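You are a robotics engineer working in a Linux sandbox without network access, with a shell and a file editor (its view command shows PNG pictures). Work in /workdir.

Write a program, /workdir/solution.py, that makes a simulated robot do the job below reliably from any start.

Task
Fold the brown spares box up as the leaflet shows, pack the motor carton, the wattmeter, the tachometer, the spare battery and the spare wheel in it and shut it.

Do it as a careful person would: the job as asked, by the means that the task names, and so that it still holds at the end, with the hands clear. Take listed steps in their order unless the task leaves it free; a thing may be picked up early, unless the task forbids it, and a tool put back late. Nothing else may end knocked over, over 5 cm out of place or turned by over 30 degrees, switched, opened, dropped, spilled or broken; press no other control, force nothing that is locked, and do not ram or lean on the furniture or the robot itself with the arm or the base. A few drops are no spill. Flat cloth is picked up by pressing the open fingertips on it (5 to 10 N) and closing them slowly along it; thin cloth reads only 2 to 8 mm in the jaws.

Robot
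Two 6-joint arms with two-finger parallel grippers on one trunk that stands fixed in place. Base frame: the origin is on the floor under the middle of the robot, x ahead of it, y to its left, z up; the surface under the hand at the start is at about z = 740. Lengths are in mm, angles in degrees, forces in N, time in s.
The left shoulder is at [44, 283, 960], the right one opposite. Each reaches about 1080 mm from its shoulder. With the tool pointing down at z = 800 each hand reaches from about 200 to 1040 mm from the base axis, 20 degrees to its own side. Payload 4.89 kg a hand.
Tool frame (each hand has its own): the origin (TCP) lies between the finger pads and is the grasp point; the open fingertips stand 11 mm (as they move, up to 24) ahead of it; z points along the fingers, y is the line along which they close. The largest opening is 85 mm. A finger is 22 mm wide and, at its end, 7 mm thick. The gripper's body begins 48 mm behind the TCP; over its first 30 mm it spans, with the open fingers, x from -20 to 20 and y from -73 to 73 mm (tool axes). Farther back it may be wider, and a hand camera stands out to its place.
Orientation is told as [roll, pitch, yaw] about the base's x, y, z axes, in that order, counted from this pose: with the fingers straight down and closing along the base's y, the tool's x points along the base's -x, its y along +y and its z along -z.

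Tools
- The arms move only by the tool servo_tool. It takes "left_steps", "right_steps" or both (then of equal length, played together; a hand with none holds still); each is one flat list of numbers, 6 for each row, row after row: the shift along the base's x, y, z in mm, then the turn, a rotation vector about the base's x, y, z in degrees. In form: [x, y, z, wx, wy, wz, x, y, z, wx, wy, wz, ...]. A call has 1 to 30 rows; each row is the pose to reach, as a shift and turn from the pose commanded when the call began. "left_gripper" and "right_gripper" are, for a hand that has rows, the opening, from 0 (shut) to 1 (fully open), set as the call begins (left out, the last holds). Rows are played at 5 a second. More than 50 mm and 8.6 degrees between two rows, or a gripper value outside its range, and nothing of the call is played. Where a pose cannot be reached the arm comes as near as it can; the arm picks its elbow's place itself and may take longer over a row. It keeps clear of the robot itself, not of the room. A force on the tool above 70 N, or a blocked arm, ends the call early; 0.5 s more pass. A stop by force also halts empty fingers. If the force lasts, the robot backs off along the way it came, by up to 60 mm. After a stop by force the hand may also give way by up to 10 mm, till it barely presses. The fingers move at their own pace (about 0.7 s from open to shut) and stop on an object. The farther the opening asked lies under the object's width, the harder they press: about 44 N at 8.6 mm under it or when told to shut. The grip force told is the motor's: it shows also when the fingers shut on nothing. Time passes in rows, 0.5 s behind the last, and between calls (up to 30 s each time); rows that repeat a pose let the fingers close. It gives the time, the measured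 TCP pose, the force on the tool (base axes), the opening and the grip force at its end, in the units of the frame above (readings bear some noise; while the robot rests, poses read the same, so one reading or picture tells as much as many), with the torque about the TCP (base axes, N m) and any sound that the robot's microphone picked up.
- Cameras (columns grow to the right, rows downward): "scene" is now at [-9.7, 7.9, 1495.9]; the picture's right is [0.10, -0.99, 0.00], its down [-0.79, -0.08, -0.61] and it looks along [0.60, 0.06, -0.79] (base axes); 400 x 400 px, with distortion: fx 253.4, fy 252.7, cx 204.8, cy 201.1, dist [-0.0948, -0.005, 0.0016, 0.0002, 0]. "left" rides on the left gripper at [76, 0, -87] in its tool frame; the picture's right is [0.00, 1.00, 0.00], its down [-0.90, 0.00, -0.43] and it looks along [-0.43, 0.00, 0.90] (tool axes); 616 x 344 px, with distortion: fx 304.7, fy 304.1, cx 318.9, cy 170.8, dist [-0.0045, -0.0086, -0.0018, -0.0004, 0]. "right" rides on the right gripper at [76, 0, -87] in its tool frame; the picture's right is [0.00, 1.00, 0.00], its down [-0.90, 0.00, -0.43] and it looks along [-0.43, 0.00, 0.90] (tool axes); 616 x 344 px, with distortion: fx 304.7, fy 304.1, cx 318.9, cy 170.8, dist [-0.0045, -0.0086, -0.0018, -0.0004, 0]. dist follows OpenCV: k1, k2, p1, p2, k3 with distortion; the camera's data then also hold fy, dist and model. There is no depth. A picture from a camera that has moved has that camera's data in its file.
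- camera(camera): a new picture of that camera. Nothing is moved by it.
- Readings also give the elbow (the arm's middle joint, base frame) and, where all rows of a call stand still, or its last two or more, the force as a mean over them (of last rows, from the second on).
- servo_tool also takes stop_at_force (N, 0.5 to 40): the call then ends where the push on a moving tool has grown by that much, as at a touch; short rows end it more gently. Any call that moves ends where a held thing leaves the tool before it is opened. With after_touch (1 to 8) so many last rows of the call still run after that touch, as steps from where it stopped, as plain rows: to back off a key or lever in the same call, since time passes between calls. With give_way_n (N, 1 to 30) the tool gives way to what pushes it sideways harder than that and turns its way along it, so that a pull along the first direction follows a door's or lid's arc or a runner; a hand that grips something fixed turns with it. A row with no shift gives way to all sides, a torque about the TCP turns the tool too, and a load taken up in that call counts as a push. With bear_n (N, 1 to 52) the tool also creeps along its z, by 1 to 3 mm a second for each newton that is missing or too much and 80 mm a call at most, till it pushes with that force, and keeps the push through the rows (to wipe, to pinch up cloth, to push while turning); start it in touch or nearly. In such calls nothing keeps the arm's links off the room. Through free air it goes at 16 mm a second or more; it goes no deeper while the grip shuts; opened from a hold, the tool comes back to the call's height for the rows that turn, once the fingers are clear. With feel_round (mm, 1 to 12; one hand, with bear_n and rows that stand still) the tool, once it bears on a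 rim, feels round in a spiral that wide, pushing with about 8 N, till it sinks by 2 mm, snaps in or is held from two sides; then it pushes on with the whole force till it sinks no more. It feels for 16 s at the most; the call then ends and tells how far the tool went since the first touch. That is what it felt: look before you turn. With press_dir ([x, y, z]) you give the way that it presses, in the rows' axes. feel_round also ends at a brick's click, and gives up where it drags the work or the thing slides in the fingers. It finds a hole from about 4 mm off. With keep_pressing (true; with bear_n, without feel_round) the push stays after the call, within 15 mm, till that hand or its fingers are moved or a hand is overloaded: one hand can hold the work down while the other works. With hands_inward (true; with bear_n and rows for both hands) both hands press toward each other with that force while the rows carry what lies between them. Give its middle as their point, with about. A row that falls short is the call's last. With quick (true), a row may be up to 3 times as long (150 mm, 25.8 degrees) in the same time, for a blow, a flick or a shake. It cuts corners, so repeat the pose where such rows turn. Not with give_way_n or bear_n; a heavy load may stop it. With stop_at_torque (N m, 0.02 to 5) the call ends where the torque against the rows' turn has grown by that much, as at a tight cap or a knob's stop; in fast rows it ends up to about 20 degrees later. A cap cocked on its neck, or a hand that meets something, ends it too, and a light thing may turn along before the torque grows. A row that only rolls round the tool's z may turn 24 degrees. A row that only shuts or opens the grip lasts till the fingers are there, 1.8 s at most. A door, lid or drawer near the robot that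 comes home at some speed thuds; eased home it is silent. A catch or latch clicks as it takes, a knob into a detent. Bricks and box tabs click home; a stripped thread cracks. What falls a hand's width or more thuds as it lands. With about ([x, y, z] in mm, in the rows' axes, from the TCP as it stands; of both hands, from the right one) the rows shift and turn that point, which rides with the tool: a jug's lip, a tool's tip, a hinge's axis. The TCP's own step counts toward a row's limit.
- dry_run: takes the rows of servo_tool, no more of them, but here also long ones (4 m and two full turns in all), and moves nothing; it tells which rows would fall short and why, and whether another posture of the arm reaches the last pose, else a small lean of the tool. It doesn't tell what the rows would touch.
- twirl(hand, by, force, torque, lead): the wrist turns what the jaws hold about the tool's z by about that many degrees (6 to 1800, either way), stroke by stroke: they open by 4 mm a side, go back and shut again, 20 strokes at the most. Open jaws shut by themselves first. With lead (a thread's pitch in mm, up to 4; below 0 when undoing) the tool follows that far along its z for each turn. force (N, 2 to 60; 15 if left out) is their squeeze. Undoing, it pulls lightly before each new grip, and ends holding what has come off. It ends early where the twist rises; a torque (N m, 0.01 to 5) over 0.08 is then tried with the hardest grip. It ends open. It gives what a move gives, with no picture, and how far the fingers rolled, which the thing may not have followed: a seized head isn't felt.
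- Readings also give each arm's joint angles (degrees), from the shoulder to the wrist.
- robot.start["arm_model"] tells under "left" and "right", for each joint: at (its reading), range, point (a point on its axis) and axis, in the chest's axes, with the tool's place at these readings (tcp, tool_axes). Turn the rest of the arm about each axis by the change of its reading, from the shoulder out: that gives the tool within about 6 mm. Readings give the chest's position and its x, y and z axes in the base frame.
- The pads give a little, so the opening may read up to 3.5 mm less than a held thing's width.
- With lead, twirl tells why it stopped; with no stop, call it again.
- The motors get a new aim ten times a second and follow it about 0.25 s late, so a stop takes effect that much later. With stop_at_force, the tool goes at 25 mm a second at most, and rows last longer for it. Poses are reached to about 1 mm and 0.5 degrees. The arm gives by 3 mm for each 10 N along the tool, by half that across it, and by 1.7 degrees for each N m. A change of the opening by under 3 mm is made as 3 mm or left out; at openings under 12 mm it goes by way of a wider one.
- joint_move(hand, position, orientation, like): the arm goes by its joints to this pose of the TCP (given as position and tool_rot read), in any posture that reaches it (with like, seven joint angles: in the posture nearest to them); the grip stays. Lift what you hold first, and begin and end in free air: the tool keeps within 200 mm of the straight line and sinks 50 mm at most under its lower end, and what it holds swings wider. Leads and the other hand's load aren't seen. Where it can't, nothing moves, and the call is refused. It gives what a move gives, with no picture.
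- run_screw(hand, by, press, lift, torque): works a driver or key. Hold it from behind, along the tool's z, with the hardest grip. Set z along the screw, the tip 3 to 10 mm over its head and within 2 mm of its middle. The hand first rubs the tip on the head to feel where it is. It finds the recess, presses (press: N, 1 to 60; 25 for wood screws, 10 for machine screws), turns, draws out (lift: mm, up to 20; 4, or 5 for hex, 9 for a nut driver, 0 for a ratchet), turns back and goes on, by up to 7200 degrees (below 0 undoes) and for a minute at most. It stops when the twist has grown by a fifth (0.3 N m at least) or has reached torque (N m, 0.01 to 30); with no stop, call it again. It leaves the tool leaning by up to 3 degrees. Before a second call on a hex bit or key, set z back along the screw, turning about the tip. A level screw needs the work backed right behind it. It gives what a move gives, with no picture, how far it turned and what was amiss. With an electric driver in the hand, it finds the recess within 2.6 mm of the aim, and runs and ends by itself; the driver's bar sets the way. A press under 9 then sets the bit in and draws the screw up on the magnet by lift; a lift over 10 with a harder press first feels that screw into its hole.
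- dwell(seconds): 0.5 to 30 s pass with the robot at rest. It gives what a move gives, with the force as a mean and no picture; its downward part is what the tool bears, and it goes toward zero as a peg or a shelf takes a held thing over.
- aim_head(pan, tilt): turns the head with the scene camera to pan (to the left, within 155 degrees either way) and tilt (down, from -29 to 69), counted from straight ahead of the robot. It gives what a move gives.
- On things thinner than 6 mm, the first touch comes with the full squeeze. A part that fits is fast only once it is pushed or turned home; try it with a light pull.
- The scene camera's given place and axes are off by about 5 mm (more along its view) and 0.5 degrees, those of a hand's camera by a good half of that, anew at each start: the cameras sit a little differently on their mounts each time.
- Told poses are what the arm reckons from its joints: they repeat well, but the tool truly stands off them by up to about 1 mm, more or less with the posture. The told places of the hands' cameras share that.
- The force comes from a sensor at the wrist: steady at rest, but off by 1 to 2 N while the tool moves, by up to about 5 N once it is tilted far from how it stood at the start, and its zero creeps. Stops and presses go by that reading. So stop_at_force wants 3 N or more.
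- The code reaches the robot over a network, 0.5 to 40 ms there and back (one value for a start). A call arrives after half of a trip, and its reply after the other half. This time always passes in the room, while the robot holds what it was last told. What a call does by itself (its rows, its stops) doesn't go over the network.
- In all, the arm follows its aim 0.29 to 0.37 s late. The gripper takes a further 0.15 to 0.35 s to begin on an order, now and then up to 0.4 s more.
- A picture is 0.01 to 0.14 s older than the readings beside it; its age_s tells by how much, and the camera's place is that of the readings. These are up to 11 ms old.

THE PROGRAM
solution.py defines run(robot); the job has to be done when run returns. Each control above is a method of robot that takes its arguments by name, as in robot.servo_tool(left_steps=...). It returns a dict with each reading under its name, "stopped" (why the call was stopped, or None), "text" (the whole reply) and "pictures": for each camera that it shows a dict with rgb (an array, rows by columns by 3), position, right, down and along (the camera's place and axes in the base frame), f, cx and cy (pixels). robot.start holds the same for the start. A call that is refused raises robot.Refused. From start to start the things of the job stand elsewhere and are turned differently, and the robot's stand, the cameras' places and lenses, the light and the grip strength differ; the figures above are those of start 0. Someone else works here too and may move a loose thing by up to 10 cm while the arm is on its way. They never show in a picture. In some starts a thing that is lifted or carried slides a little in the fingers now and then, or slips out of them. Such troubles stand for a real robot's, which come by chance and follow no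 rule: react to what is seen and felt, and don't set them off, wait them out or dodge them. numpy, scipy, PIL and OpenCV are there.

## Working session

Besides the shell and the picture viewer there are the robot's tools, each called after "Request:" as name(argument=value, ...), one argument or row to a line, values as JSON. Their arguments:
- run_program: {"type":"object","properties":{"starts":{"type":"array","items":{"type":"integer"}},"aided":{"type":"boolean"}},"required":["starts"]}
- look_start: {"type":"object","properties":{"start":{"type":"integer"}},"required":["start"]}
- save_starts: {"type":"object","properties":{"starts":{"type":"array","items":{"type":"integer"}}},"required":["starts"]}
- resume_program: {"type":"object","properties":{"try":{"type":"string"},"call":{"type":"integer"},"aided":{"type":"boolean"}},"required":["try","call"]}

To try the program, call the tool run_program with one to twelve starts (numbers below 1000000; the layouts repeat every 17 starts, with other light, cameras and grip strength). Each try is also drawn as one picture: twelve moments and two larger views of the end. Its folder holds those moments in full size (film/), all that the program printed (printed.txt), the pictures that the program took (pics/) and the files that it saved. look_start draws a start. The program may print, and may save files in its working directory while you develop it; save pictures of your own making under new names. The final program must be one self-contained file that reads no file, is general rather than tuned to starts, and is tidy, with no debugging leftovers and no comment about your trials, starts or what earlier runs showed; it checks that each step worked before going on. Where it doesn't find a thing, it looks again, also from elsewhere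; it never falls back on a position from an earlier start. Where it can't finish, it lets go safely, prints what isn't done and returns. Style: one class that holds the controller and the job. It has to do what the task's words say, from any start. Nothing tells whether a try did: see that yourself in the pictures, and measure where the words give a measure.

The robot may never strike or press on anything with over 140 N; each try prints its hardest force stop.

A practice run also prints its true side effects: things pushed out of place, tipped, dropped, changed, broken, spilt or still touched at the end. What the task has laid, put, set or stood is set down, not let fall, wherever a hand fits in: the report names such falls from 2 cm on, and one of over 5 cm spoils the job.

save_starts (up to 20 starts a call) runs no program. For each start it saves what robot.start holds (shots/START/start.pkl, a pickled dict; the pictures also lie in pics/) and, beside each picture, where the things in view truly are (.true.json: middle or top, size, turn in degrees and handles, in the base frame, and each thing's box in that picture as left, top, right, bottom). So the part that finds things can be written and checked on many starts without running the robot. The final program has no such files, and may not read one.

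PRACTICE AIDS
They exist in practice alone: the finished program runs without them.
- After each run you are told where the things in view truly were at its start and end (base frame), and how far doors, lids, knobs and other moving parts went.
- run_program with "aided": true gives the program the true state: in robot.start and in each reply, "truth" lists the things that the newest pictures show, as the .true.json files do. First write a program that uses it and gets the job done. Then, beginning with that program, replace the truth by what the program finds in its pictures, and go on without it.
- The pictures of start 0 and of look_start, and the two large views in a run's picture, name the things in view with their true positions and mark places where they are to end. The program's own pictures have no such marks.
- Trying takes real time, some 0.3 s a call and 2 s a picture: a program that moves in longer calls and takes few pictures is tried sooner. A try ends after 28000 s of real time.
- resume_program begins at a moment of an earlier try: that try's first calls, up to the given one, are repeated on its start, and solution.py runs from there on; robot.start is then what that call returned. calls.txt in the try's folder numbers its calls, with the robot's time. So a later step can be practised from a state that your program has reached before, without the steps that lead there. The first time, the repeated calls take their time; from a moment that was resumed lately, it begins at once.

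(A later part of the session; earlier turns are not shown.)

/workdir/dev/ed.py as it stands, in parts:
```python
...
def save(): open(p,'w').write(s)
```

Request:
run_program(
  starts=[2015,2016,2017,2018,2019,2020],
)

```text
start 2015: the program ran to its end; ended at 890 s after 396 calls; force stops 0; side effects: none; picture: runs/066_start2015/film.png
truly, at the start (base frame, mm): brown spares box middle [685.0, -108.0, 756.0], turned 178.0 degrees; motor carton middle [784.0, 242.0, 766.0], turned -92.0 degrees; brown spares box inside top [685.0, -110.0, 758.0], turned 178.0 degrees; wattmeter middle [694.0, 245.0, 765.0], turned -92.0 degrees; tachometer middle [604.0, 247.0, 765.0], turned -92.0 degrees; spare battery middle [850.0, 135.0, 766.0], turned -89.0 degrees; spare wheel middle [612.0, 149.0, 763.0], turned -92.0 degrees; brown spares box right side middle [567.0, -105.0, 756.0], turned to 0.0 degrees (shut 90.0, open 0.0); brown spares box right back ear middle [563.0, -227.0, 756.0], turned to 0.0 degrees (shut 90.0, open 0.0); brown spares box right front ear middle [570.0, 18.0, 756.0], turned to -0.0 degrees (shut 90.0, open 0.0); packing board middle [678.0, -150.0, 747.0], turned -92.0 degrees; brushless motor middle [900.0, 701.0, 890.0], turned 174.0 degrees; brown spares box back wall middle [681.0, -231.0, 756.0], turned to -0.0 degrees (shut 90.0, open 0.0); brown spares box front wall middle [688.0, 15.0, 756.0], turned to -0.0 degrees (shut 90.0, open 0.0); brown spares box wall top middle [689.0, 45.0, 756.0], turned to -0.0 degrees (shut 90.0, open 0.0); brown spares box inner wall middle [690.0, 74.0, 756.0], turned to 0.0 degrees (shut 90.0, open 0.0)
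truly, at the end (base frame, mm): brown spares box middle [659.0, -138.0, 756.0], turned 178.0 degrees; motor carton middle [611.0, -105.0, 769.0], turned 179.0 degrees; brown spares box inside top [659.0, -140.0, 758.0], turned 178.0 degrees; wattmeter middle [715.0, -188.0, 768.0], turned -91.0 degrees; tachometer middle [601.0, -185.0, 768.0], turned -92.0 degrees; spare battery middle [657.0, -178.0, 769.0], turned 88.0 degrees; spare wheel middle [692.0, -95.0, 766.0], turned -122.0 degrees; brown spares box wall top middle [662.0, -44.0, 810.0], turned to 87.4 degrees (shut 90.0, open 0.0); brown spares box lid middle [659.0, -145.0, 808.0], turned to 93.0 degrees (shut 90.0, open 0.0); brown spares box front wall middle [662.0, -41.0, 783.0], turned to 89.5 degrees (shut 90.0, open 0.0); brown spares box inner wall middle [662.0, -48.0, 784.0], turned to 91.9 degrees (shut 90.0, open 0.0); brown spares box lid flap middle [662.0, -53.0, 784.0], turned to 86.8 degrees (shut 90.0, open 0.0); brown spares box left lid wing middle [745.0, -144.0, 787.0], turned to 94.4 degrees (shut 90.0, open 0.0); brown spares box right lid wing middle [574.0, -139.0, 787.0], turned to 94.0 degrees (shut 90.0, open 0.0); brown spares box left side middle [751.0, -141.0, 783.0], turned to 89.4 degrees (shut 90.0, open 0.0); brown spares box right side middle [568.0, -135.0, 783.0], turned to 89.5 degrees (shut 90.0, open 0.0)
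truly, parts that move: brown spares box right side turns from 90 (shut) to 0 (open) degrees: 0 at the start, 0 to 148.3 on the way, 89.5 at the end; brown spares box right back ear turns from 90 (shut) to 0 (open) degrees: 0 at the start, -33.8 to 154.1 on the way, 88 at the end; brown spares box right front ear turns from 90 (shut) to 0 (open) degrees: -0 at the start, -33.8 to 146.8 on the way, 89.6 at the end; brown spares box back wall turns from 90 (shut) to 0 (open) degrees: -0 at the start, -0.2 to 90.5 on the way, 36 at the end; brown spares box front wall turns from 90 (shut) to 0 (open) degrees: -0 at the start, -0 to 93.2 on the way, 89.5 at the end; brown spares box wall top turns from 90 (shut) to 0 (open) degrees: -0 at the start, -0 to 88.2 on the way, 87.4 at the end; brown spares box inner wall turns from 90 (shut) to 0 (open) degrees: 0 at the start, 0 to 121.1 on the way, 91.9 at the end; brown spares box lid turns from 90 (shut) to 0 (open) degrees: 0 at the start, -0.3 to 93 on the way, 93 at the end
The box is folded, packed and shut.

start 2016: the program ran to its end; ended at 833 s after 374 calls; force stops 0; side effects: none; picture: runs/066_start2016/film.png
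truly, at the start (base frame, mm): brown spares box middle [639.0, -99.0, 756.0], turned -179.0 degrees; motor carton middle [726.0, 255.0, 766.0], turned -89.0 degrees; brown spares box inside top [639.0, -101.0, 758.0], turned -179.0 degrees; wattmeter middle [636.0, 254.0, 765.0], turned -89.0 degrees; tachometer middle [546.0, 253.0, 765.0], turned -89.0 degrees; spare battery middle [700.0, 160.0, 766.0], turned 1.0 degrees; spare wheel middle [557.0, 155.0, 763.0], turned -89.0 degrees; brown spares box right side middle [521.0, -100.0, 756.0], turned to 0.0 degrees (shut 90.0, open 0.0); brown spares box right back ear middle [522.0, -223.0, 756.0], turned to 0.0 degrees (shut 90.0, open 0.0); packing board middle [635.0, -141.0, 747.0], turned -89.0 degrees; brown spares box right front ear middle [520.0, 22.0, 756.0], turned to -0.0 degrees (shut 90.0, open 0.0); brown spares box back wall middle [640.0, -222.0, 756.0], turned to -0.0 degrees (shut 90.0, open 0.0); brown spares box front wall middle [638.0, 24.0, 756.0], turned to -0.0 degrees (shut 90.0, open 0.0); brown spares box wall top middle [638.0, 54.0, 756.0], turned to -0.0 degrees (shut 90.0, open 0.0); brown spares box left side middle [758.0, -98.0, 756.0], turned to 0.0 degrees (shut 90.0, open 0.0); brown spares box inner wall middle [638.0, 83.0, 756.0], turned to 0.0 degrees (shut 90.0, open 0.0)
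truly, at the end (base frame, mm): brown spares box middle [655.0, -113.0, 756.0], turned -178.0 degrees; motor carton middle [607.0, -81.0, 769.0], turned 3.0 degrees; brown spares box inside top [655.0, -115.0, 758.0], turned -178.0 degrees; wattmeter middle [713.0, -160.0, 768.0], turned 93.0 degrees; tachometer middle [600.0, -163.0, 768.0], turned 90.0 degrees; spare battery middle [657.0, -161.0, 769.0], turned -88.0 degrees; spare wheel middle [685.0, -70.0, 766.0], turned -121.0 degrees; brown spares box wall top middle [652.0, -20.0, 810.0], turned to 84.9 degrees (shut 90.0, open 0.0); brown spares box lid middle [655.0, -120.0, 807.0], turned to 93.5 degrees (shut 90.0, open 0.0); brown spares box front wall middle [652.0, -16.0, 783.0], turned to 89.5 degrees (shut 90.0, open 0.0); brown spares box inner wall middle [652.0, -23.0, 784.0], turned to 94.3 degrees (shut 90.0, open 0.0); brown spares box lid flap middle [652.0, -28.0, 783.0], turned to 86.4 degrees (shut 90.0, open 0.0); brown spares box left lid wing middle [740.0, -114.0, 787.0], turned to 95.0 degrees (shut 90.0, open 0.0); brown spares box right lid wing middle [570.0, -120.0, 787.0], turned to 93.8 degrees (shut 90.0, open 0.0); brown spares box left side middle [747.0, -110.0, 783.0], turned to 89.5 degrees (shut 90.0, open 0.0); brown spares box right side middle [563.0, -116.0, 783.0], turned to 89.5 degrees (shut 90.0, open 0.0)
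truly, parts that move: brown spares box right side turns from 90 (shut) to 0 (open) degrees: 0 at the start, 0 to 148.8 on the way, 89.5 at the end; brown spares box right back ear turns from 90 (shut) to 0 (open) degrees: 0 at the start, -36.1 to 153.8 on the way, 87.7 at the end; brown spares box right front ear turns from 90 (shut) to 0 (open) degrees: -0 at the start, -36.1 to 149.1 on the way, 89.6 at the end; brown spares box back wall turns from 90 (shut) to 0 (open) degrees: -0 at the start, -0 to 90.5 on the way, 36 at the end; brown spares box front wall turns from 90 (shut) to 0 (open) degrees: -0 at the start, -0 to 93.2 on the way, 89.5 at the end; brown spares box wall top turns from 90 (shut) to 0 (open) degrees: -0 at the start, -0 to 85.5 on the way, 84.9 at the end; brown spares box left side turns from 90 (shut) to 0 (open) degrees: 0 at the start, 0 to 145.4 on the way, 89.5 at the end; brown spares box inner wall turns from 90 (shut) to 0 (open) degrees: 0 at the start, 0 to 121.2 on the way, 94.3 at the end
The box is folded, packed and shut.

start 2017: the program ran to its end; ended at 936 s after 413 calls; force stops 0; side effects: none; picture: runs/066_start2017/film.png
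truly, at the start (base frame, mm): brown spares box middle [744.0, -6.0, 756.0], turned -179.0 degrees; motor carton middle [830.0, 349.0, 766.0], turned -89.0 degrees; brown spares box inside top [744.0, -7.0, 758.0], turned -179.0 degrees; wattmeter middle [740.0, 348.0, 765.0], turned -89.0 degrees; tachometer middle [650.0, 346.0, 765.0], turned -89.0 degrees; spare battery middle [812.0, 251.0, 766.0], turned -173.0 degrees; spare wheel middle [661.0, 248.0, 763.0], turned -89.0 degrees; brown spares box right side middle [626.0, -7.0, 756.0], turned to 0.0 degrees (shut 90.0, open 0.0); brown spares box right back ear middle [628.0, -130.0, 756.0], turned to 0.0 degrees (shut 90.0, open 0.0); brown spares box right front ear middle [625.0, 115.0, 756.0], turned to -0.0 degrees (shut 90.0, open 0.0); packing board middle [740.0, -48.0, 747.0], turned -89.0 degrees; brown spares box back wall middle [746.0, -129.0, 756.0], turned to -0.0 degrees (shut 90.0, open 0.0); brown spares box front wall middle [743.0, 118.0, 756.0], turned to -0.0 degrees (shut 90.0, open 0.0); brown spares box right lid wing middle [640.0, -252.0, 756.0], turned to 0.0 degrees (shut 90.0, open 0.0); brown spares box wall top middle [742.0, 147.0, 756.0], turned to -0.0 degrees (shut 90.0, open 0.0); brown spares box inner wall middle [742.0, 177.0, 756.0], turned to 0.0 degrees (shut 90.0, open 0.0)
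truly, at the end (base frame, mm): brown spares box middle [697.0, 14.0, 756.0], turned -179.0 degrees; motor carton middle [652.0, 45.0, 769.0], turned 1.0 degrees; brown spares box inside top [697.0, 13.0, 758.0], turned -179.0 degrees; wattmeter middle [754.0, -33.0, 768.0], turned -88.0 degrees; tachometer middle [641.0, -36.0, 768.0], turned -90.0 degrees; spare battery middle [696.0, -27.0, 769.0], turned 91.0 degrees; spare wheel middle [726.0, 59.0, 766.0], turned -119.0 degrees; brown spares box wall top middle [695.0, 108.0, 810.0], turned to 82.7 degrees (shut 90.0, open 0.0); brown spares box lid middle [697.0, 7.0, 808.0], turned to 93.3 degrees (shut 90.0, open 0.0); brown spares box front wall middle [695.0, 111.0, 783.0], turned to 89.5 degrees (shut 90.0, open 0.0); brown spares box inner wall middle [695.0, 104.0, 784.0], turned to 96.5 degrees (shut 90.0, open 0.0); brown spares box lid flap middle [695.0, 100.0, 784.0], turned to 86.5 degrees (shut 90.0, open 0.0); brown spares box left lid wing middle [782.0, 12.0, 787.0], turned to 94.8 degrees (shut 90.0, open 0.0); brown spares box right lid wing middle [611.0, 9.0, 787.0], turned to 92.2 degrees (shut 90.0, open 0.0); brown spares box right side middle [605.0, 13.0, 783.0], turned to 89.6 degrees (shut 90.0, open 0.0); brown spares box left side middle [788.0, 16.0, 783.0], turned to 89.5 degrees (shut 90.0, open 0.0)
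truly, parts that move: brown spares box right side turns from 90 (shut) to 0 (open) degrees: 0 at the start, 0 to 146.8 on the way, 89.6 at the end; brown spares box right back ear turns from 90 (shut) to 0 (open) degrees: 0 at the start, -27.9 to 156.7 on the way, 89.3 at the end; brown spares box right front ear turns from 90 (shut) to 0 (open) degrees: -0 at the start, -27.9 to 153.3 on the way, 89.6 at the end; brown spares box back wall turns from 90 (shut) to 0 (open) degrees: -0 at the start, -0.1 to 90.5 on the way, 35.9 at the end; brown spares box front wall turns from 90 (shut) to 0 (open) degrees: -0 at the start, -0 to 93.9 on the way, 89.5 at the end; brown spares box right lid wing turns from 90 (shut) to 0 (open) degrees: 0 at the start, 0 to 157.9 on the way, 92.2 at the end; brown spares box wall top turns from 90 (shut) to 0 (open) degrees: -0 at the start, -0 to 85.4 on the way, 82.7 at the end; brown spares box inner wall turns from 90 (shut) to 0 (open) degrees: 0 at the start, 0 to 120.1 on the way, 96.5 at the end
Trying to fold and lock the front wall: the inner wall did not roll in.
Trying to pack the tachometer: a finger came down on the tachometer.
The box is folded, packed and shut.

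start 2018: the program ran to its end; ended at 854 s after 376 calls; force stops 0; side effects: none; picture: runs/066_start2018/film.png
truly, at the start (base frame, mm): brown spares box middle [685.0, -106.0, 756.0], turned -179.0 degrees; motor carton middle [767.0, 249.0, 766.0], turned -89.0 degrees; brown spares box inside top [685.0, -108.0, 758.0], turned -179.0 degrees; wattmeter middle [677.0, 247.0, 765.0], turned -89.0 degrees; tachometer middle [587.0, 245.0, 765.0], turned -89.0 degrees; spare battery middle [794.0, 179.0, 766.0], turned 4.0 degrees; spare wheel middle [600.0, 147.0, 763.0], turned -89.0 degrees; brown spares box right side middle [567.0, -109.0, 756.0], turned to 0.0 degrees (shut 90.0, open 0.0); brown spares box right back ear middle [570.0, -231.0, 756.0], turned to 0.0 degrees (shut 90.0, open 0.0); packing board middle [681.0, -148.0, 747.0], turned -89.0 degrees; brown spares box right front ear middle [565.0, 14.0, 756.0], turned to -0.0 degrees (shut 90.0, open 0.0); brown spares box back wall middle [688.0, -229.0, 756.0], turned to -0.0 degrees (shut 90.0, open 0.0); brown spares box right lid wing middle [583.0, -353.0, 756.0], turned to 0.0 degrees (shut 90.0, open 0.0); brown spares box front wall middle [683.0, 17.0, 756.0], turned to -0.0 degrees (shut 90.0, open 0.0); brown spares box wall top middle [682.0, 47.0, 756.0], turned to -0.0 degrees (shut 90.0, open 0.0); brown spares box lid middle [691.0, -347.0, 756.0], turned to 0.0 degrees (shut 90.0, open 0.0)
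truly, at the end (base frame, mm): brown spares box middle [701.0, -111.0, 756.0], turned -178.0 degrees; motor carton middle [656.0, -80.0, 769.0], turned 3.0 degrees; brown spares box inside top [701.0, -112.0, 758.0], turned -178.0 degrees; wattmeter middle [759.0, -157.0, 768.0], turned 93.0 degrees; tachometer middle [646.0, -156.0, 768.0], turned 91.0 degrees; spare battery middle [702.0, -157.0, 769.0], turned -88.0 degrees; spare wheel middle [729.0, -65.0, 766.0], turned -119.0 degrees; brown spares box wall top middle [697.0, -17.0, 810.0], turned to 87.2 degrees (shut 90.0, open 0.0); brown spares box lid middle [701.0, -118.0, 808.0], turned to 93.4 degrees (shut 90.0, open 0.0); brown spares box front wall middle [697.0, -14.0, 783.0], turned to 89.5 degrees (shut 90.0, open 0.0); brown spares box inner wall middle [698.0, -21.0, 784.0], turned to 92.0 degrees (shut 90.0, open 0.0); brown spares box lid flap middle [698.0, -25.0, 784.0], turned to 86.4 degrees (shut 90.0, open 0.0); brown spares box left lid wing middle [786.0, -111.0, 787.0], turned to 95.5 degrees (shut 90.0, open 0.0); brown spares box right lid wing middle [615.0, -118.0, 787.0], turned to 92.8 degrees (shut 90.0, open 0.0); brown spares box right side middle [610.0, -114.0, 783.0], turned to 89.5 degrees (shut 90.0, open 0.0); brown spares box left side middle [793.0, -107.0, 783.0], turned to 89.5 degrees (shut 90.0, open 0.0)
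truly, parts that move: brown spares box right side turns from 90 (shut) to 0 (open) degrees: 0 at the start, 0 to 146.9 on the way, 89.5 at the end; brown spares box right back ear turns from 90 (shut) to 0 (open) degrees: 0 at the start, -28.2 to 154.2 on the way, 88 at the end; brown spares box right front ear turns from 90 (shut) to 0 (open) degrees: -0 at the start, -28.2 to 149.8 on the way, 89.6 at the end; brown spares box back wall turns from 90 (shut) to 0 (open) degrees: -0 at the start, -0.1 to 90.5 on the way, 35.9 at the end; brown spares box right lid wing turns from 90 (shut) to 0 (open) degrees: 0 at the start, 0 to 158.9 on the way, 92.8 at the end; brown spares box front wall turns from 90 (shut) to 0 (open) degrees: -0 at the start, -0 to 93.6 on the way, 89.5 at the end; brown spares box wall top turns from 90 (shut) to 0 (open) degrees: -0 at the start, -0 to 87.6 on the way, 87.2 at the end; brown spares box lid turns from 90 (shut) to 0 (open) degrees: 0 at the start, -0.4 to 93.4 on the way, 93.4 at the end
The box is folded, packed and shut.

start 2019: the program ran to its end; ended at 888 s after 404 calls; force stops 0; side effects: none; picture: runs/066_start2019/film.png
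truly, at the start (base frame, mm): brown spares box middle [784.0, -20.0, 756.0], turned -179.0 degrees; motor carton middle [866.0, 336.0, 766.0], turned -89.0 degrees; brown spares box inside top [784.0, -21.0, 758.0], turned -179.0 degrees; wattmeter middle [776.0, 334.0, 765.0], turned -89.0 degrees; tachometer middle [686.0, 332.0, 765.0], turned -89.0 degrees; spare battery middle [930.0, 244.0, 766.0], turned -76.0 degrees; spare wheel middle [698.0, 234.0, 763.0], turned -89.0 degrees; brown spares box right back ear middle [669.0, -145.0, 756.0], turned to 0.0 degrees (shut 90.0, open 0.0); brown spares box right side middle [666.0, -22.0, 756.0], turned to 0.0 degrees (shut 90.0, open 0.0); brown spares box right lid wing middle [682.0, -267.0, 756.0], turned to 0.0 degrees (shut 90.0, open 0.0); brown spares box right front ear middle [663.0, 100.0, 756.0], turned to -0.0 degrees (shut 90.0, open 0.0); brown spares box back wall middle [787.0, -143.0, 756.0], turned to -0.0 degrees (shut 90.0, open 0.0); packing board middle [780.0, -61.0, 747.0], turned -89.0 degrees; brown spares box lid middle [789.0, -261.0, 756.0], turned to 0.0 degrees (shut 90.0, open 0.0); brown spares box front wall middle [781.0, 104.0, 756.0], turned to -0.0 degrees (shut 90.0, open 0.0); brown spares box wall top middle [781.0, 134.0, 756.0], turned to -0.0 degrees (shut 90.0, open 0.0)
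truly, at the end (base frame, mm): brown spares box middle [736.0, 1.0, 756.0], turned -179.0 degrees; motor carton middle [692.0, 33.0, 769.0], turned 2.0 degrees; brown spares box inside top [736.0, -1.0, 758.0], turned -179.0 degrees; wattmeter middle [792.0, -46.0, 768.0], turned -88.0 degrees; tachometer middle [680.0, -49.0, 768.0], turned -90.0 degrees; spare battery middle [736.0, -45.0, 769.0], turned -89.0 degrees; spare wheel middle [766.0, 45.0, 766.0], turned -121.0 degrees; brown spares box wall top middle [734.0, 94.0, 810.0], turned to 86.6 degrees (shut 90.0, open 0.0); brown spares box lid middle [736.0, -7.0, 808.0], turned to 93.4 degrees (shut 90.0, open 0.0); brown spares box front wall middle [734.0, 97.0, 783.0], turned to 89.5 degrees (shut 90.0, open 0.0); brown spares box inner wall middle [734.0, 90.0, 784.0], turned to 92.6 degrees (shut 90.0, open 0.0); brown spares box lid flap middle [734.0, 86.0, 784.0], turned to 86.4 degrees (shut 90.0, open 0.0); brown spares box left lid wing middle [821.0, -2.0, 787.0], turned to 94.4 degrees (shut 90.0, open 0.0); brown spares box right lid wing middle [649.0, -5.0, 787.0], turned to 91.7 degrees (shut 90.0, open 0.0); brown spares box left side middle [827.0, 2.0, 783.0], turned to 89.5 degrees (shut 90.0, open 0.0); brown spares box right side middle [644.0, -1.0, 783.0], turned to 89.7 degrees (shut 90.0, open 0.0)
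truly, parts that move: brown spares box right back ear turns from 90 (shut) to 0 (open) degrees: 0 at the start, -26.3 to 156.2 on the way, 88.9 at the end; brown spares box right side turns from 90 (shut) to 0 (open) degrees: 0 at the start, 0 to 145.8 on the way, 89.7 at the end; brown spares box right lid wing turns from 90 (shut) to 0 (open) degrees: 0 at the start, 0 to 157.3 on the way, 91.7 at the end; brown spares box right front ear turns from 90 (shut) to 0 (open) degrees: -0 at the start, -26.3 to 147.2 on the way, 89.6 at the end; brown spares box back wall turns from 90 (shut) to 0 (open) degrees: -0 at the start, -0.2 to 90.5 on the way, 35.4 at the end; brown spares box lid turns from 90 (shut) to 0 (open) degrees: 0 at the start, -0.1 to 93.4 on the way, 93.4 at the end; brown spares box front wall turns from 90 (shut) to 0 (open) degrees: -0 at the start, -0 to 93.2 on the way, 89.5 at the end; brown spares box wall top turns from 90 (shut) to 0 (open) degrees: -0 at the start, -0 to 87.1 on the way, 86.6 at the end
The box is folded, packed and shut.

start 2020: the program ran to its end; ended at 850 s after 390 calls; force stops 0; side effects: none; picture: runs/066_start2020/film.png
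truly, at the start (base frame, mm): brown spares box middle [628.0, -81.0, 756.0], turned -180.0 degrees; motor carton middle [716.0, 273.0, 766.0], turned -90.0 degrees; brown spares box inside top [628.0, -83.0, 758.0], turned -180.0 degrees; wattmeter middle [626.0, 272.0, 765.0], turned -90.0 degrees; tachometer middle [536.0, 272.0, 765.0], turned -90.0 degrees; spare battery middle [820.0, 174.0, 757.0], turned 91.0 degrees; spare wheel middle [546.0, 174.0, 763.0], turned -90.0 degrees; brown spares box right side middle [510.0, -82.0, 756.0], turned to 0.0 degrees (shut 90.0, open 0.0); brown spares box right front ear middle [509.0, 41.0, 756.0], turned to -0.0 degrees (shut 90.0, open 0.0); packing board middle [623.0, -123.0, 747.0], turned -90.0 degrees; brown spares box front wall middle [627.0, 42.0, 756.0], turned to -0.0 degrees (shut 90.0, open 0.0); brown spares box wall top middle [627.0, 72.0, 756.0], turned to 0.0 degrees (shut 90.0, open 0.0); brown spares box right back ear middle [510.0, -204.0, 756.0], turned to 0.0 degrees (shut 90.0, open 0.0); brown spares box back wall middle [628.0, -204.0, 756.0], turned to -0.0 degrees (shut 90.0, open 0.0); brown spares box inner wall middle [627.0, 102.0, 756.0], turned to 0.0 degrees (shut 90.0, open 0.0); brown spares box left side middle [746.0, -80.0, 756.0], turned to 0.0 degrees (shut 90.0, open 0.0)
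truly, at the end (base frame, mm): brown spares box middle [646.0, -86.0, 756.0], turned -180.0 degrees; motor carton middle [597.0, -53.0, 769.0], turned -179.0 degrees; brown spares box inside top [646.0, -88.0, 758.0], turned -180.0 degrees; wattmeter middle [701.0, -135.0, 768.0], turned -88.0 degrees; tachometer middle [589.0, -136.0, 768.0], turned -91.0 degrees; spare battery middle [646.0, -133.0, 775.0], turned -90.0 degrees; spare wheel middle [675.0, -42.0, 766.0], turned -121.0 degrees; brown spares box wall top middle [645.0, 7.0, 810.0], turned to 84.4 degrees (shut 90.0, open 0.0); brown spares box lid middle [646.0, -93.0, 808.0], turned to 93.4 degrees (shut 90.0, open 0.0); brown spares box front wall middle [645.0, 11.0, 783.0], turned to 89.5 degrees (shut 90.0, open 0.0); brown spares box inner wall middle [645.0, 3.0, 784.0], turned to 94.8 degrees (shut 90.0, open 0.0); brown spares box lid flap middle [645.0, -1.0, 784.0], turned to 86.4 degrees (shut 90.0, open 0.0); brown spares box left lid wing middle [731.0, -90.0, 787.0], turned to 93.9 degrees (shut 90.0, open 0.0); brown spares box right lid wing middle [560.0, -91.0, 787.0], turned to 93.6 degrees (shut 90.0, open 0.0); brown spares box left side middle [737.0, -86.0, 783.0], turned to 89.5 degrees (shut 90.0, open 0.0); brown spares box right side middle [554.0, -87.0, 783.0], turned to 89.5 degrees (shut 90.0, open 0.0)
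truly, parts that move: brown spares box right side turns from 90 (shut) to 0 (open) degrees: 0 at the start, 0 to 146.8 on the way, 89.5 at the end; brown spares box right front ear turns from 90 (shut) to 0 (open) degrees: -0 at the start, -27.9 to 148.9 on the way, 89.6 at the end; brown spares box front wall turns from 90 (shut) to 0 (open) degrees: -0 at the start, -0 to 93.1 on the way, 89.5 at the end; brown spares box wall top turns from 90 (shut) to 0 (open) degrees: 0 at the start, 0 to 85.3 on the way, 84.4 at the end; brown spares box right back ear turns from 90 (shut) to 0 (open) degrees: 0 at the start, -27.9 to 152.7 on the way, 87.1 at the end; brown spares box back wall turns from 90 (shut) to 0 (open) degrees: -0 at the start, -0 to 90.5 on the way, 36 at the end; brown spares box inner wall turns from 90 (shut) to 0 (open) degrees: 0 at the start, 0 to 121.9 on the way, 94.8 at the end; brown spares box left side turns from 90 (shut) to 0 (open) degrees: 0 at the start, 0 to 145.8 on the way, 89.5 at the end
Trying to pack the tachometer: the tachometer was not gripped squarely.
The box is folded, packed and shut.
```

Request:
run_program(
  starts=[2021,2022,2023,2024,2025,2026],
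)

```text
start 2021: the program ran to its end; ended at 943 s after 419 calls; force stops 0; side effects: none; picture: runs/067_start2021/film.png
truly, at the start (base frame, mm): brown spares box middle [688.0, -113.0, 756.0], turned 180.0 degrees; motor carton middle [781.0, 240.0, 766.0], turned -90.0 degrees; brown spares box inside top [688.0, -115.0, 758.0], turned 180.0 degrees; wattmeter middle [691.0, 240.0, 765.0], turned -90.0 degrees; tachometer middle [601.0, 241.0, 765.0], turned -90.0 degrees; spare battery middle [847.0, 137.0, 766.0], turned -24.0 degrees; spare wheel middle [610.0, 143.0, 763.0], turned -90.0 degrees; brown spares box right back ear middle [569.0, -234.0, 756.0], turned to 0.0 degrees (shut 90.0, open 0.0); brown spares box right side middle [570.0, -112.0, 756.0], turned to 0.0 degrees (shut 90.0, open 0.0); brown spares box back wall middle [687.0, -236.0, 756.0], turned to -0.0 degrees (shut 90.0, open 0.0); packing board middle [683.0, -155.0, 747.0], turned -90.0 degrees; brown spares box right lid wing middle [578.0, -357.0, 756.0], turned to 0.0 degrees (shut 90.0, open 0.0); brown spares box right front ear middle [571.0, 11.0, 756.0], turned to -0.0 degrees (shut 90.0, open 0.0); brown spares box lid middle [686.0, -354.0, 756.0], turned to 0.0 degrees (shut 90.0, open 0.0); brown spares box front wall middle [689.0, 10.0, 756.0], turned to -0.0 degrees (shut 90.0, open 0.0); brown spares box wall top middle [689.0, 40.0, 756.0], turned to -0.0 degrees (shut 90.0, open 0.0)
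truly, at the end (base frame, mm): brown spares box middle [638.0, -139.0, 756.0], turned 180.0 degrees; motor carton middle [590.0, -107.0, 769.0], turned 0.0 degrees; brown spares box inside top [638.0, -141.0, 758.0], turned 180.0 degrees; wattmeter middle [692.0, -188.0, 768.0], turned 90.0 degrees; tachometer middle [592.0, -174.0, 768.0], turned 88.0 degrees; spare battery middle [636.0, -184.0, 769.0], turned -90.0 degrees; spare wheel middle [667.0, -95.0, 766.0], turned -121.0 degrees; brown spares box wall top middle [638.0, -46.0, 810.0], turned to 82.3 degrees (shut 90.0, open 0.0); brown spares box lid middle [637.0, -146.0, 808.0], turned to 93.4 degrees (shut 90.0, open 0.0); brown spares box front wall middle [638.0, -43.0, 783.0], turned to 89.5 degrees (shut 90.0, open 0.0); brown spares box inner wall middle [638.0, -50.0, 784.0], turned to 96.9 degrees (shut 90.0, open 0.0); brown spares box lid flap middle [638.0, -54.0, 784.0], turned to 86.4 degrees (shut 90.0, open 0.0); brown spares box left lid wing middle [723.0, -144.0, 787.0], turned to 94.8 degrees (shut 90.0, open 0.0); brown spares box right lid wing middle [551.0, -143.0, 787.0], turned to 92.2 degrees (shut 90.0, open 0.0); brown spares box left side middle [729.0, -140.0, 783.0], turned to 89.5 degrees (shut 90.0, open 0.0); brown spares box right side middle [546.0, -139.0, 783.0], turned to 89.5 degrees (shut 90.0, open 0.0)
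truly, parts that move: brown spares box right back ear turns from 90 (shut) to 0 (open) degrees: 0 at the start, -29.1 to 153.5 on the way, 87.7 at the end; brown spares box right side turns from 90 (shut) to 0 (open) degrees: 0 at the start, 0 to 147.2 on the way, 89.5 at the end; brown spares box back wall turns from 90 (shut) to 0 (open) degrees: -0 at the start, -0 to 90.5 on the way, 36.1 at the end; brown spares box right lid wing turns from 90 (shut) to 0 (open) degrees: 0 at the start, 0 to 157.9 on the way, 92.2 at the end; brown spares box right front ear turns from 90 (shut) to 0 (open) degrees: -0 at the start, -29.1 to 148.6 on the way, 89.6 at the end; brown spares box lid turns from 90 (shut) to 0 (open) degrees: 0 at the start, -0.5 to 93.4 on the way, 93.4 at the end; brown spares box front wall turns from 90 (shut) to 0 (open) degrees: -0 at the start, -0 to 93 on the way, 89.5 at the end; brown spares box wall top turns from 90 (shut) to 0 (open) degrees: -0 at the start, -0 to 82.8 on the way, 82.3 at the end
Trying to pack the tachometer: the tachometer slipped from the fingers.
The box is folded, packed and shut.

start 2022: the program ran to its end; ended at 1035 s after 445 calls; force stops 0; side effects: none; picture: runs/067_start2022/film.png
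truly, at the start (base frame, mm): brown spares box middle [470.0, -579.0, 756.0], turned 135.0 degrees; motor carton middle [783.0, -392.0, 766.0], turned -135.0 degrees; brown spares box inside top [468.0, -580.0, 758.0], turned 135.0 degrees; wattmeter middle [719.0, -329.0, 765.0], turned -135.0 degrees; tachometer middle [655.0, -265.0, 765.0], turned -135.0 degrees; spare battery middle [721.0, -535.0, 766.0], turned 131.0 degrees; spare wheel middle [593.0, -342.0, 763.0], turned -135.0 degrees; brown spares box back wall middle [383.0, -666.0, 756.0], turned to -0.0 degrees (shut 90.0, open 0.0); brown spares box right back ear middle [300.0, -582.0, 756.0], turned to 0.0 degrees (shut 90.0, open 0.0); brown spares box right side middle [386.0, -495.0, 756.0], turned to 0.0 degrees (shut 90.0, open 0.0); packing board middle [437.0, -605.0, 747.0], turned -135.0 degrees; brown spares box left back ear middle [467.0, -749.0, 756.0], turned to 0.0 degrees (shut 90.0, open 0.0); brown spares box left side middle [553.0, -662.0, 756.0], turned to 0.0 degrees (shut 90.0, open 0.0); brown spares box lid middle [299.0, -750.0, 756.0], turned to 0.0 degrees (shut 90.0, open 0.0); brown spares box right lid wing middle [220.0, -676.0, 756.0], turned to 0.0 degrees (shut 90.0, open 0.0); brown spares box front wall middle [557.0, -492.0, 756.0], turned to -0.0 degrees (shut 90.0, open 0.0)
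truly, at the end (base frame, mm): wattmeter middle [626.0, -465.0, 768.0], turned -108.0 degrees; brown spares box lid middle [586.0, -408.0, 808.0], turned to 93.3 degrees (shut 90.0, open 0.0); brown spares box wall top middle [617.0, -312.0, 810.0], turned to 85.5 degrees (shut 90.0, open 0.0); brown spares box lid flap middle [614.0, -320.0, 784.0], turned to 86.5 degrees (shut 90.0, open 0.0); brown spares box inner wall middle [615.0, -315.0, 784.0], turned to 93.7 degrees (shut 90.0, open 0.0); brown spares box left lid wing middle [668.0, -431.0, 787.0], turned to 94.8 degrees (shut 90.0, open 0.0); brown spares box right lid wing middle [505.0, -378.0, 787.0], turned to 93.1 degrees (shut 90.0, open 0.0); brown spares box front wall middle [618.0, -309.0, 783.0], turned to 89.5 degrees (shut 90.0, open 0.0); brown spares box left side middle [676.0, -429.0, 783.0], turned to 89.5 degrees (shut 90.0, open 0.0); brown spares box right side middle [502.0, -373.0, 783.0], turned to 91.4 degrees (shut 90.0, open 0.0); packing board middle [437.0, -606.0, 747.0], turned -135.0 degrees
truly, parts that move: brown spares box back wall turns from 90 (shut) to 0 (open) degrees: -0 at the start, -0.2 to 36.2 on the way, 35.7 at the end; brown spares box right back ear turns from 90 (shut) to 0 (open) degrees: 0 at the start, -30.2 to 154.2 on the way, 88 at the end; brown spares box right side turns from 90 (shut) to 0 (open) degrees: 0 at the start, 0 to 147.5 on the way, 91.4 at the end; brown spares box left back ear turns from 90 (shut) to 0 (open) degrees: 0 at the start, -27.9 to 152.9 on the way, 87.2 at the end; brown spares box left side turns from 90 (shut) to 0 (open) degrees: 0 at the start, 0 to 146.8 on the way, 89.5 at the end; brown spares box lid turns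 from 90 (shut) to 0 (open) degrees: 0 at the start, -0.1 to 93.3 on the way, 93.3 at the end; brown spares box right lid wing turns from 90 (shut) to 0 (open) degrees: 0 at the start, 0 to 159.3 on the way, 93.1 at the end; brown spares box front wall turns from 90 (shut) to 0 (open) degrees: -0 at the start, -0 to 93.1 on the way, 89.5 at the end
Trying to pack the spare wheel: the spare wheel was not gripped squarely.
The box is folded, packed and shut.

start 2023: the program ran to its end; ended at 863 s after 387 calls; force stops 0; side effects: none; picture: runs/067_start2023/film.png
truly, at the start (base frame, mm): brown spares box middle [604.0, -151.0, 756.0], turned -174.0 degrees; motor carton middle [732.0, 239.0, 766.0], turned -90.0 degrees; brown spares box inside top [605.0, -153.0, 758.0], turned -174.0 degrees; wattmeter middle [642.0, 240.0, 765.0], turned -90.0 degrees; tachometer middle [552.0, 240.0, 765.0], turned -90.0 degrees; spare battery middle [807.0, 161.0, 766.0], turned -4.0 degrees; spare wheel middle [561.0, 142.0, 763.0], turned -90.0 degrees; packing board middle [634.0, -155.0, 747.0], turned -90.0 degrees; brown spares box right side middle [487.0, -164.0, 756.0], turned to 0.0 degrees (shut 90.0, open 0.0); brown spares box back wall middle [618.0, -274.0, 756.0], turned to -0.0 degrees (shut 90.0, open 0.0); brown spares box right back ear middle [500.0, -286.0, 756.0], turned to 0.0 degrees (shut 90.0, open 0.0); brown spares box left side middle [722.0, -138.0, 756.0], turned to 0.0 degrees (shut 90.0, open 0.0); brown spares box front wall middle [591.0, -29.0, 756.0], turned to -0.0 degrees (shut 90.0, open 0.0); brown spares box left back ear middle [735.0, -260.0, 756.0], turned to 0.0 degrees (shut 90.0, open 0.0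); brown spares box right front ear middle [474.0, -43.0, 756.0], turned to -0.0 degrees (shut 90.0, open 0.0); brown spares box wall top middle [588.0, 1.0, 756.0], turned to -0.0 degrees (shut 90.0, open 0.0)
truly, at the end (base frame, mm): brown spares box middle [613.0, -142.0, 756.0], turned -171.0 degrees; motor carton middle [562.0, -117.0, 769.0], turned 9.0 degrees; brown spares box inside top [613.0, -144.0, 758.0], turned -171.0 degrees; wattmeter middle [676.0, -177.0, 768.0], turned 100.0 degrees; tachometer middle [565.0, -194.0, 768.0], turned 97.0 degrees; spare battery middle [621.0, -188.0, 769.0], turned -82.0 degrees; spare wheel middle [637.0, -94.0, 766.0], turned -122.0 degrees; brown spares box wall top middle [599.0, -50.0, 810.0], turned to 83.3 degrees (shut 90.0, open 0.0); brown spares box lid middle [614.0, -149.0, 808.0], turned to 93.2 degrees (shut 90.0, open 0.0); brown spares box front wall middle [599.0, -46.0, 783.0], turned to 89.5 degrees (shut 90.0, open 0.0); brown spares box inner wall middle [600.0, -53.0, 784.0], turned to 95.8 degrees (shut 90.0, open 0.0); brown spares box lid flap middle [601.0, -58.0, 784.0], turned to 86.6 degrees (shut 90.0, open 0.0); brown spares box left lid wing middle [698.0, -133.0, 787.0], turned to 94.8 degrees (shut 90.0, open 0.0); brown spares box right lid wing middle [529.0, -159.0, 787.0], turned to 93.0 degrees (shut 90.0, open 0.0); brown spares box left side middle [704.0, -128.0, 783.0], turned to 89.4 degrees (shut 90.0, open 0.0); brown spares box right side middle [522.0, -156.0, 783.0], turned to 89.4 degrees (shut 90.0, open 0.0)
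truly, parts that move: brown spares box right side turns from 90 (shut) to 0 (open) degrees: 0 at the start, 0 to 146.7 on the way, 89.4 at the end; brown spares box back wall turns from 90 (shut) to 0 (open) degrees: -0 at the start, -0 to 90.5 on the way, 36 at the end; brown spares box right back ear turns from 90 (shut) to 0 (open) degrees: 0 at the start, -27.9 to 153.5 on the way, 87.7 at the end; brown spares box left side turns from 90 (shut) to 0 (open) degrees: 0 at the start, 0 to 145.7 on the way, 89.4 at the end; brown spares box front wall turns from 90 (shut) to 0 (open) degrees: -0 at the start, -0 to 93.2 on the way, 89.5 at the end; brown spares box left back ear turns from 90 (shut) to 0 (open) degrees: 0 at the start, -25.9 to 152.3 on the way, 86.9 at the end; brown spares box right front ear turns from 90 (shut) to 0 (open) degrees: -0 at the start, -27.9 to 149.5 on the way, 89.6 at the end; brown spares box wall top turns from 90 (shut) to 0 (open) degrees: -0 at the start, -0 to 83.9 on the way, 83.3 at the end
The box is folded, packed and shut.

start 2024: the program ran to its end; ended at 881 s after 387 calls; force stops 0; side effects: none; picture: runs/067_start2024/film.png
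truly, at the start (base frame, mm): brown spares box middle [640.0, -114.0, 756.0], turned 179.0 degrees; motor carton middle [733.0, 239.0, 766.0], turned -91.0 degrees; brown spares box inside top [640.0, -115.0, 758.0], turned 179.0 degrees; wattmeter middle [643.0, 240.0, 765.0], turned -91.0 degrees; tachometer middle [553.0, 240.0, 765.0], turned -91.0 degrees; spare battery middle [736.0, 128.0, 766.0], turned -178.0 degrees; spare wheel middle [562.0, 142.0, 763.0], turned -91.0 degrees; brown spares box right side middle [522.0, -113.0, 756.0], turned to 0.0 degrees (shut 90.0, open 0.0); packing board middle [635.0, -155.0, 747.0], turned -91.0 degrees; brown spares box right front ear middle [523.0, 10.0, 756.0], turned to -0.0 degrees (shut 90.0, open 0.0); brown spares box right back ear middle [521.0, -235.0, 756.0], turned to 0.0 degrees (shut 90.0, open 0.0); brown spares box front wall middle [641.0, 10.0, 756.0], turned to -0.0 degrees (shut 90.0, open 0.0); brown spares box back wall middle [639.0, -237.0, 756.0], turned to -0.0 degrees (shut 90.0, open 0.0); brown spares box wall top middle [641.0, 39.0, 756.0], turned to -0.0 degrees (shut 90.0, open 0.0); brown spares box inner wall middle [642.0, 69.0, 756.0], turned to 0.0 degrees (shut 90.0, open 0.0); brown spares box left side middle [758.0, -115.0, 756.0], turned to 0.0 degrees (shut 90.0, open 0.0)
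truly, at the end (base frame, mm): brown spares box middle [655.0, -120.0, 756.0], turned 180.0 degrees; motor carton middle [610.0, -89.0, 769.0], turned 0.0 degrees; brown spares box inside top [655.0, -122.0, 758.0], turned 180.0 degrees; wattmeter middle [710.0, -168.0, 768.0], turned 91.0 degrees; tachometer middle [599.0, -168.0, 768.0], turned 89.0 degrees; spare battery middle [655.0, -164.0, 769.0], turned 90.0 degrees; spare wheel middle [685.0, -76.0, 766.0], turned -120.0 degrees; brown spares box wall top middle [656.0, -27.0, 810.0], turned to 84.2 degrees (shut 90.0, open 0.0); brown spares box lid middle [655.0, -127.0, 808.0], turned to 93.3 degrees (shut 90.0, open 0.0); brown spares box front wall middle [656.0, -23.0, 783.0], turned to 89.5 degrees (shut 90.0, open 0.0); brown spares box inner wall middle [656.0, -30.0, 784.0], turned to 95.0 degrees (shut 90.0, open 0.0); brown spares box left lid wing middle [741.0, -125.0, 787.0], turned to 93.8 degrees (shut 90.0, open 0.0); brown spares box right lid wing middle [569.0, -124.0, 787.0], turned to 93.0 degrees (shut 90.0, open 0.0); brown spares box left side middle [747.0, -121.0, 783.0], turned to 89.5 degrees (shut 90.0, open 0.0); brown spares box right side middle [563.0, -120.0, 783.0], turned to 89.5 degrees (shut 90.0, open 0.0); brown spares box back wall middle [655.0, -218.0, 783.0], turned to 87.7 degrees (shut 90.0, open 0.0)
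truly, parts that move: brown spares box right side turns from 90 (shut) to 0 (open) degrees: 0 at the start, 0 to 147.3 on the way, 89.5 at the end; brown spares box right front ear turns from 90 (shut) to 0 (open) degrees: -0 at the start, -29.5 to 151.2 on the way, 89.6 at the end; brown spares box right back ear turns from 90 (shut) to 0 (open) degrees: 0 at the start, -29.5 to 154.6 on the way, 88.4 at the end; brown spares box front wall turns from 90 (shut) to 0 (open) degrees: -0 at the start, -0 to 93.6 on the way, 89.5 at the end; brown spares box back wall turns from 90 (shut) to 0 (open) degrees: -0 at the start, -0 to 90.5 on the way, 87.7 at the end; brown spares box wall top turns from 90 (shut) to 0 (open) degrees: -0 at the start, -0 to 86.2 on the way, 84.2 at the end; brown spares box inner wall turns from 90 (shut) to 0 (open) degrees: 0 at the start, 0 to 120.3 on the way, 95 at the end; brown spares box left side turns from 90 (shut) to 0 (open) degrees: 0 at the start, 0 to 146.8 on the way, 89.5 at the end
Trying to pack the tachometer: the tachometer was not gripped squarely.
The box is folded, packed and shut.

start 2025: the program ran to its end; ended at 923 s after 407 calls; force stops 0; side effects: none; picture: runs/067_start2025/film.png
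truly, at the start (base frame, mm): brown spares box middle [735.0, -49.0, 756.0], turned -179.0 degrees; motor carton middle [818.0, 306.0, 766.0], turned -89.0 degrees; brown spares box inside top [735.0, -50.0, 758.0], turned -179.0 degrees; wattmeter middle [728.0, 304.0, 765.0], turned -89.0 degrees; tachometer middle [638.0, 303.0, 765.0], turned -89.0 degrees; spare battery middle [890.0, 234.0, 766.0], turned -61.0 degrees; spare wheel middle [650.0, 205.0, 763.0], turned -89.0 degrees; brown spares box right side middle [617.0, -51.0, 756.0], turned to 0.0 degrees (shut 90.0, open 0.0); brown spares box right back ear middle [619.0, -174.0, 756.0], turned to 0.0 degrees (shut 90.0, open 0.0); brown spares box right front ear middle [615.0, 71.0, 756.0], turned to -0.0 degrees (shut 90.0, open 0.0); packing board middle [731.0, -91.0, 747.0], turned -89.0 degrees; brown spares box back wall middle [737.0, -172.0, 756.0], turned to -0.0 degrees (shut 90.0, open 0.0); brown spares box front wall middle [733.0, 74.0, 756.0], turned to -0.0 degrees (shut 90.0, open 0.0); brown spares box right lid wing middle [632.0, -296.0, 756.0], turned to 0.0 degrees (shut 90.0, open 0.0); brown spares box wall top middle [732.0, 104.0, 756.0], turned to -0.0 degrees (shut 90.0, open 0.0); brown spares box inner wall middle [731.0, 134.0, 756.0], turned to 0.0 degrees (shut 90.0, open 0.0)
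truly, at the end (base frame, mm): brown spares box middle [686.0, -46.0, 756.0], turned -180.0 degrees; motor carton middle [638.0, -13.0, 769.0], turned -179.0 degrees; brown spares box inside top [686.0, -48.0, 758.0], turned -180.0 degrees; wattmeter middle [743.0, -94.0, 768.0], turned -88.0 degrees; tachometer middle [630.0, -95.0, 768.0], turned -90.0 degrees; spare battery middle [686.0, -86.0, 769.0], turned 91.0 degrees; spare wheel middle [717.0, -1.0, 766.0], turned -119.0 degrees; brown spares box wall top middle [686.0, 47.0, 810.0], turned to 83.4 degrees (shut 90.0, open 0.0); brown spares box lid middle [686.0, -53.0, 808.0], turned to 93.0 degrees (shut 90.0, open 0.0); brown spares box front wall middle [686.0, 51.0, 783.0], turned to 89.5 degrees (shut 90.0, open 0.0); brown spares box inner wall middle [686.0, 43.0, 784.0], turned to 95.7 degrees (shut 90.0, open 0.0); brown spares box lid flap middle [686.0, 39.0, 784.0], turned to 86.8 degrees (shut 90.0, open 0.0); brown spares box left lid wing middle [772.0, -49.0, 787.0], turned to 94.7 degrees (shut 90.0, open 0.0); brown spares box right lid wing middle [600.0, -51.0, 787.0], turned to 91.8 degrees (shut 90.0, open 0.0); brown spares box left side middle [778.0, -46.0, 783.0], turned to 89.4 degrees (shut 90.0, open 0.0); brown spares box right side middle [595.0, -47.0, 783.0], turned to 89.6 degrees (shut 90.0, open 0.0)
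truly, parts that move: brown spares box right side turns from 90 (shut) to 0 (open) degrees: 0 at the start, 0 to 147.4 on the way, 89.6 at the end; brown spares box right back ear turns from 90 (shut) to 0 (open) degrees: 0 at the start, -29.9 to 155 on the way, 88.5 at the end; brown spares box right front ear turns from 90 (shut) to 0 (open) degrees: -0 at the start, -29.9 to 149.5 on the way, 89.6 at the end; brown spares box back wall turns from 90 (shut) to 0 (open) degrees: -0 at the start, -0.2 to 90.5 on the way, 36.1 at the end; brown spares box front wall turns from 90 (shut) to 0 (open) degrees: -0 at the start, -0 to 93.5 on the way, 89.5 at the end; brown spares box right lid wing turns from 90 (shut) to 0 (open) degrees: 0 at the start, 0 to 157.2 on the way, 91.8 at the end; brown spares box wall top turns from 90 (shut) to 0 (open) degrees: -0 at the start, -0 to 84 on the way, 83.4 at the end; brown spares box inner wall turns from 90 (shut) to 0 (open) degrees: 0 at the start, 0 to 121.3 on the way, 95.7 at the end
Trying to pack the tachometer: the tachometer was not gripped squarely.
The box is folded, packed and shut.

start 2026: the program ran to its end; ended at 900 s after 404 calls; force stops 0; side effects: none; picture: runs/067_start2026/film.png
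truly, at the start (base frame, mm): brown spares box middle [687.0, -125.0, 756.0], turned -179.0 degrees; motor carton middle [774.0, 229.0, 766.0], turned -89.0 degrees; brown spares box inside top [687.0, -127.0, 758.0], turned -179.0 degrees; wattmeter middle [684.0, 228.0, 765.0], turned -89.0 degrees; tachometer middle [594.0, 227.0, 765.0], turned -89.0 degrees; spare battery middle [846.0, 131.0, 766.0], turned 56.0 degrees; spare wheel middle [605.0, 129.0, 763.0], turned -89.0 degrees; brown spares box back wall middle [688.0, -249.0, 756.0], turned to -0.0 degrees (shut 90.0, open 0.0); brown spares box right back ear middle [570.0, -249.0, 756.0], turned to 0.0 degrees (shut 90.0, open 0.0); packing board middle [683.0, -167.0, 747.0], turned -89.0 degrees; brown spares box right side middle [569.0, -127.0, 756.0], turned to 0.0 degrees (shut 90.0, open 0.0); brown spares box left back ear middle [806.0, -247.0, 756.0], turned to 0.0 degrees (shut 90.0, open 0.0); brown spares box lid middle [690.0, -367.0, 756.0], turned to 0.0 degrees (shut 90.0, open 0.0); brown spares box left side middle [805.0, -124.0, 756.0], turned to 0.0 degrees (shut 90.0, open 0.0); brown spares box right lid wing middle [582.0, -371.0, 756.0], turned to 0.0 degrees (shut 90.0, open 0.0); brown spares box front wall middle [686.0, -2.0, 756.0], turned to -0.0 degrees (shut 90.0, open 0.0)
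truly, at the end (base frame, mm): brown spares box middle [687.0, -107.0, 756.0], turned -179.0 degrees; motor carton middle [642.0, -74.0, 769.0], turned 1.0 degrees; brown spares box inside top [687.0, -109.0, 758.0], turned -179.0 degrees; wattmeter middle [744.0, -152.0, 768.0], turned 92.0 degrees; tachometer middle [631.0, -154.0, 768.0], turned 90.0 degrees; spare battery middle [686.0, -149.0, 769.0], turned -90.0 degrees; spare wheel middle [718.0, -63.0, 766.0], turned -120.0 degrees; brown spares box wall top middle [686.0, -14.0, 810.0], turned to 84.8 degrees (shut 90.0, open 0.0); brown spares box lid middle [687.0, -114.0, 808.0], turned to 93.4 degrees (shut 90.0, open 0.0); brown spares box front wall middle [686.0, -10.0, 783.0], turned to 89.5 degrees (shut 90.0, open 0.0); brown spares box inner wall middle [686.0, -17.0, 784.0], turned to 94.4 degrees (shut 90.0, open 0.0); brown spares box left lid wing middle [772.0, -110.0, 787.0], turned to 94.8 degrees (shut 90.0, open 0.0); brown spares box right lid wing middle [601.0, -112.0, 787.0], turned to 93.6 degrees (shut 90.0, open 0.0); brown spares box left side middle [779.0, -106.0, 783.0], turned to 89.5 degrees (shut 90.0, open 0.0); brown spares box right side middle [595.0, -108.0, 783.0], turned to 89.5 degrees (shut 90.0, open 0.0); brown spares box back wall middle [688.0, -205.0, 783.0], turned to 87.7 degrees (shut 90.0, open 0.0)
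truly, parts that move: brown spares box back wall turns from 90 (shut) to 0 (open) degrees: -0 at the start, -0 to 90.5 on the way, 87.7 at the end; brown spares box right back ear turns from 90 (shut) to 0 (open) degrees: 0 at the start, -33.3 to 152.7 on the way, 87.1 at the end; brown spares box right side turns from 90 (shut) to 0 (open) degrees: 0 at the start, 0 to 148.1 on the way, 89.5 at the end; brown spares box left back ear turns from 90 (shut) to 0 (open) degrees: 0 at the start, -24.2 to 152.4 on the way, 87 at the end; brown spares box lid turns from 90 (shut) to 0 (open) degrees: 0 at the start, -0.2 to 93.4 on the way, 93.4 at the end; brown spares box left side turns from 90 (shut) to 0 (open) degrees: 0 at the start, 0 to 145.1 on the way, 89.5 at the end; brown spares box right lid wing turns from 90 (shut) to 0 (open) degrees: 0 at the start, 0 to 159.9 on the way, 93.6 at the end; brown spares box front wall turns from 90 (shut) to 0 (open) degrees: -0 at the start, -0 to 93.5 on the way, 89.5 at the end
The box is folded, packed and shut.
```

```bash
cd /workdir && cmp solution.py sol/core_066.py && cmp solution.py runs/067_start2022/solution.py && echo "solution.py = tested version"; python3 - <<'E'
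from PIL import Image, ImageDraw
import glob
runs=sorted(glob.glob('runs/066_*')+glob.glob('runs/067_*'))
W,H=320,179
im=Image.new('RGB',(W*4,H*6))
for k,r in enumerate(runs):
    ps=sorted(glob.glob(r+'/pics/*.png'))
    for j,p in enumerate((ps[-3] if r.endswith('2022') else ps[-2],ps[-1])):
        a=Image.open(p).convert('RGB').resize((W,H))
        ImageDraw.Draw(a).text((4,4),r[14:]+' '+p.split('/')[-1],fill=(255,255,0))
        im.paste(a,(W*(2*(k%2)+j),H*(k//2)))
im.save('pics/m.png')
E
```

```text
solution.py = tested version
```

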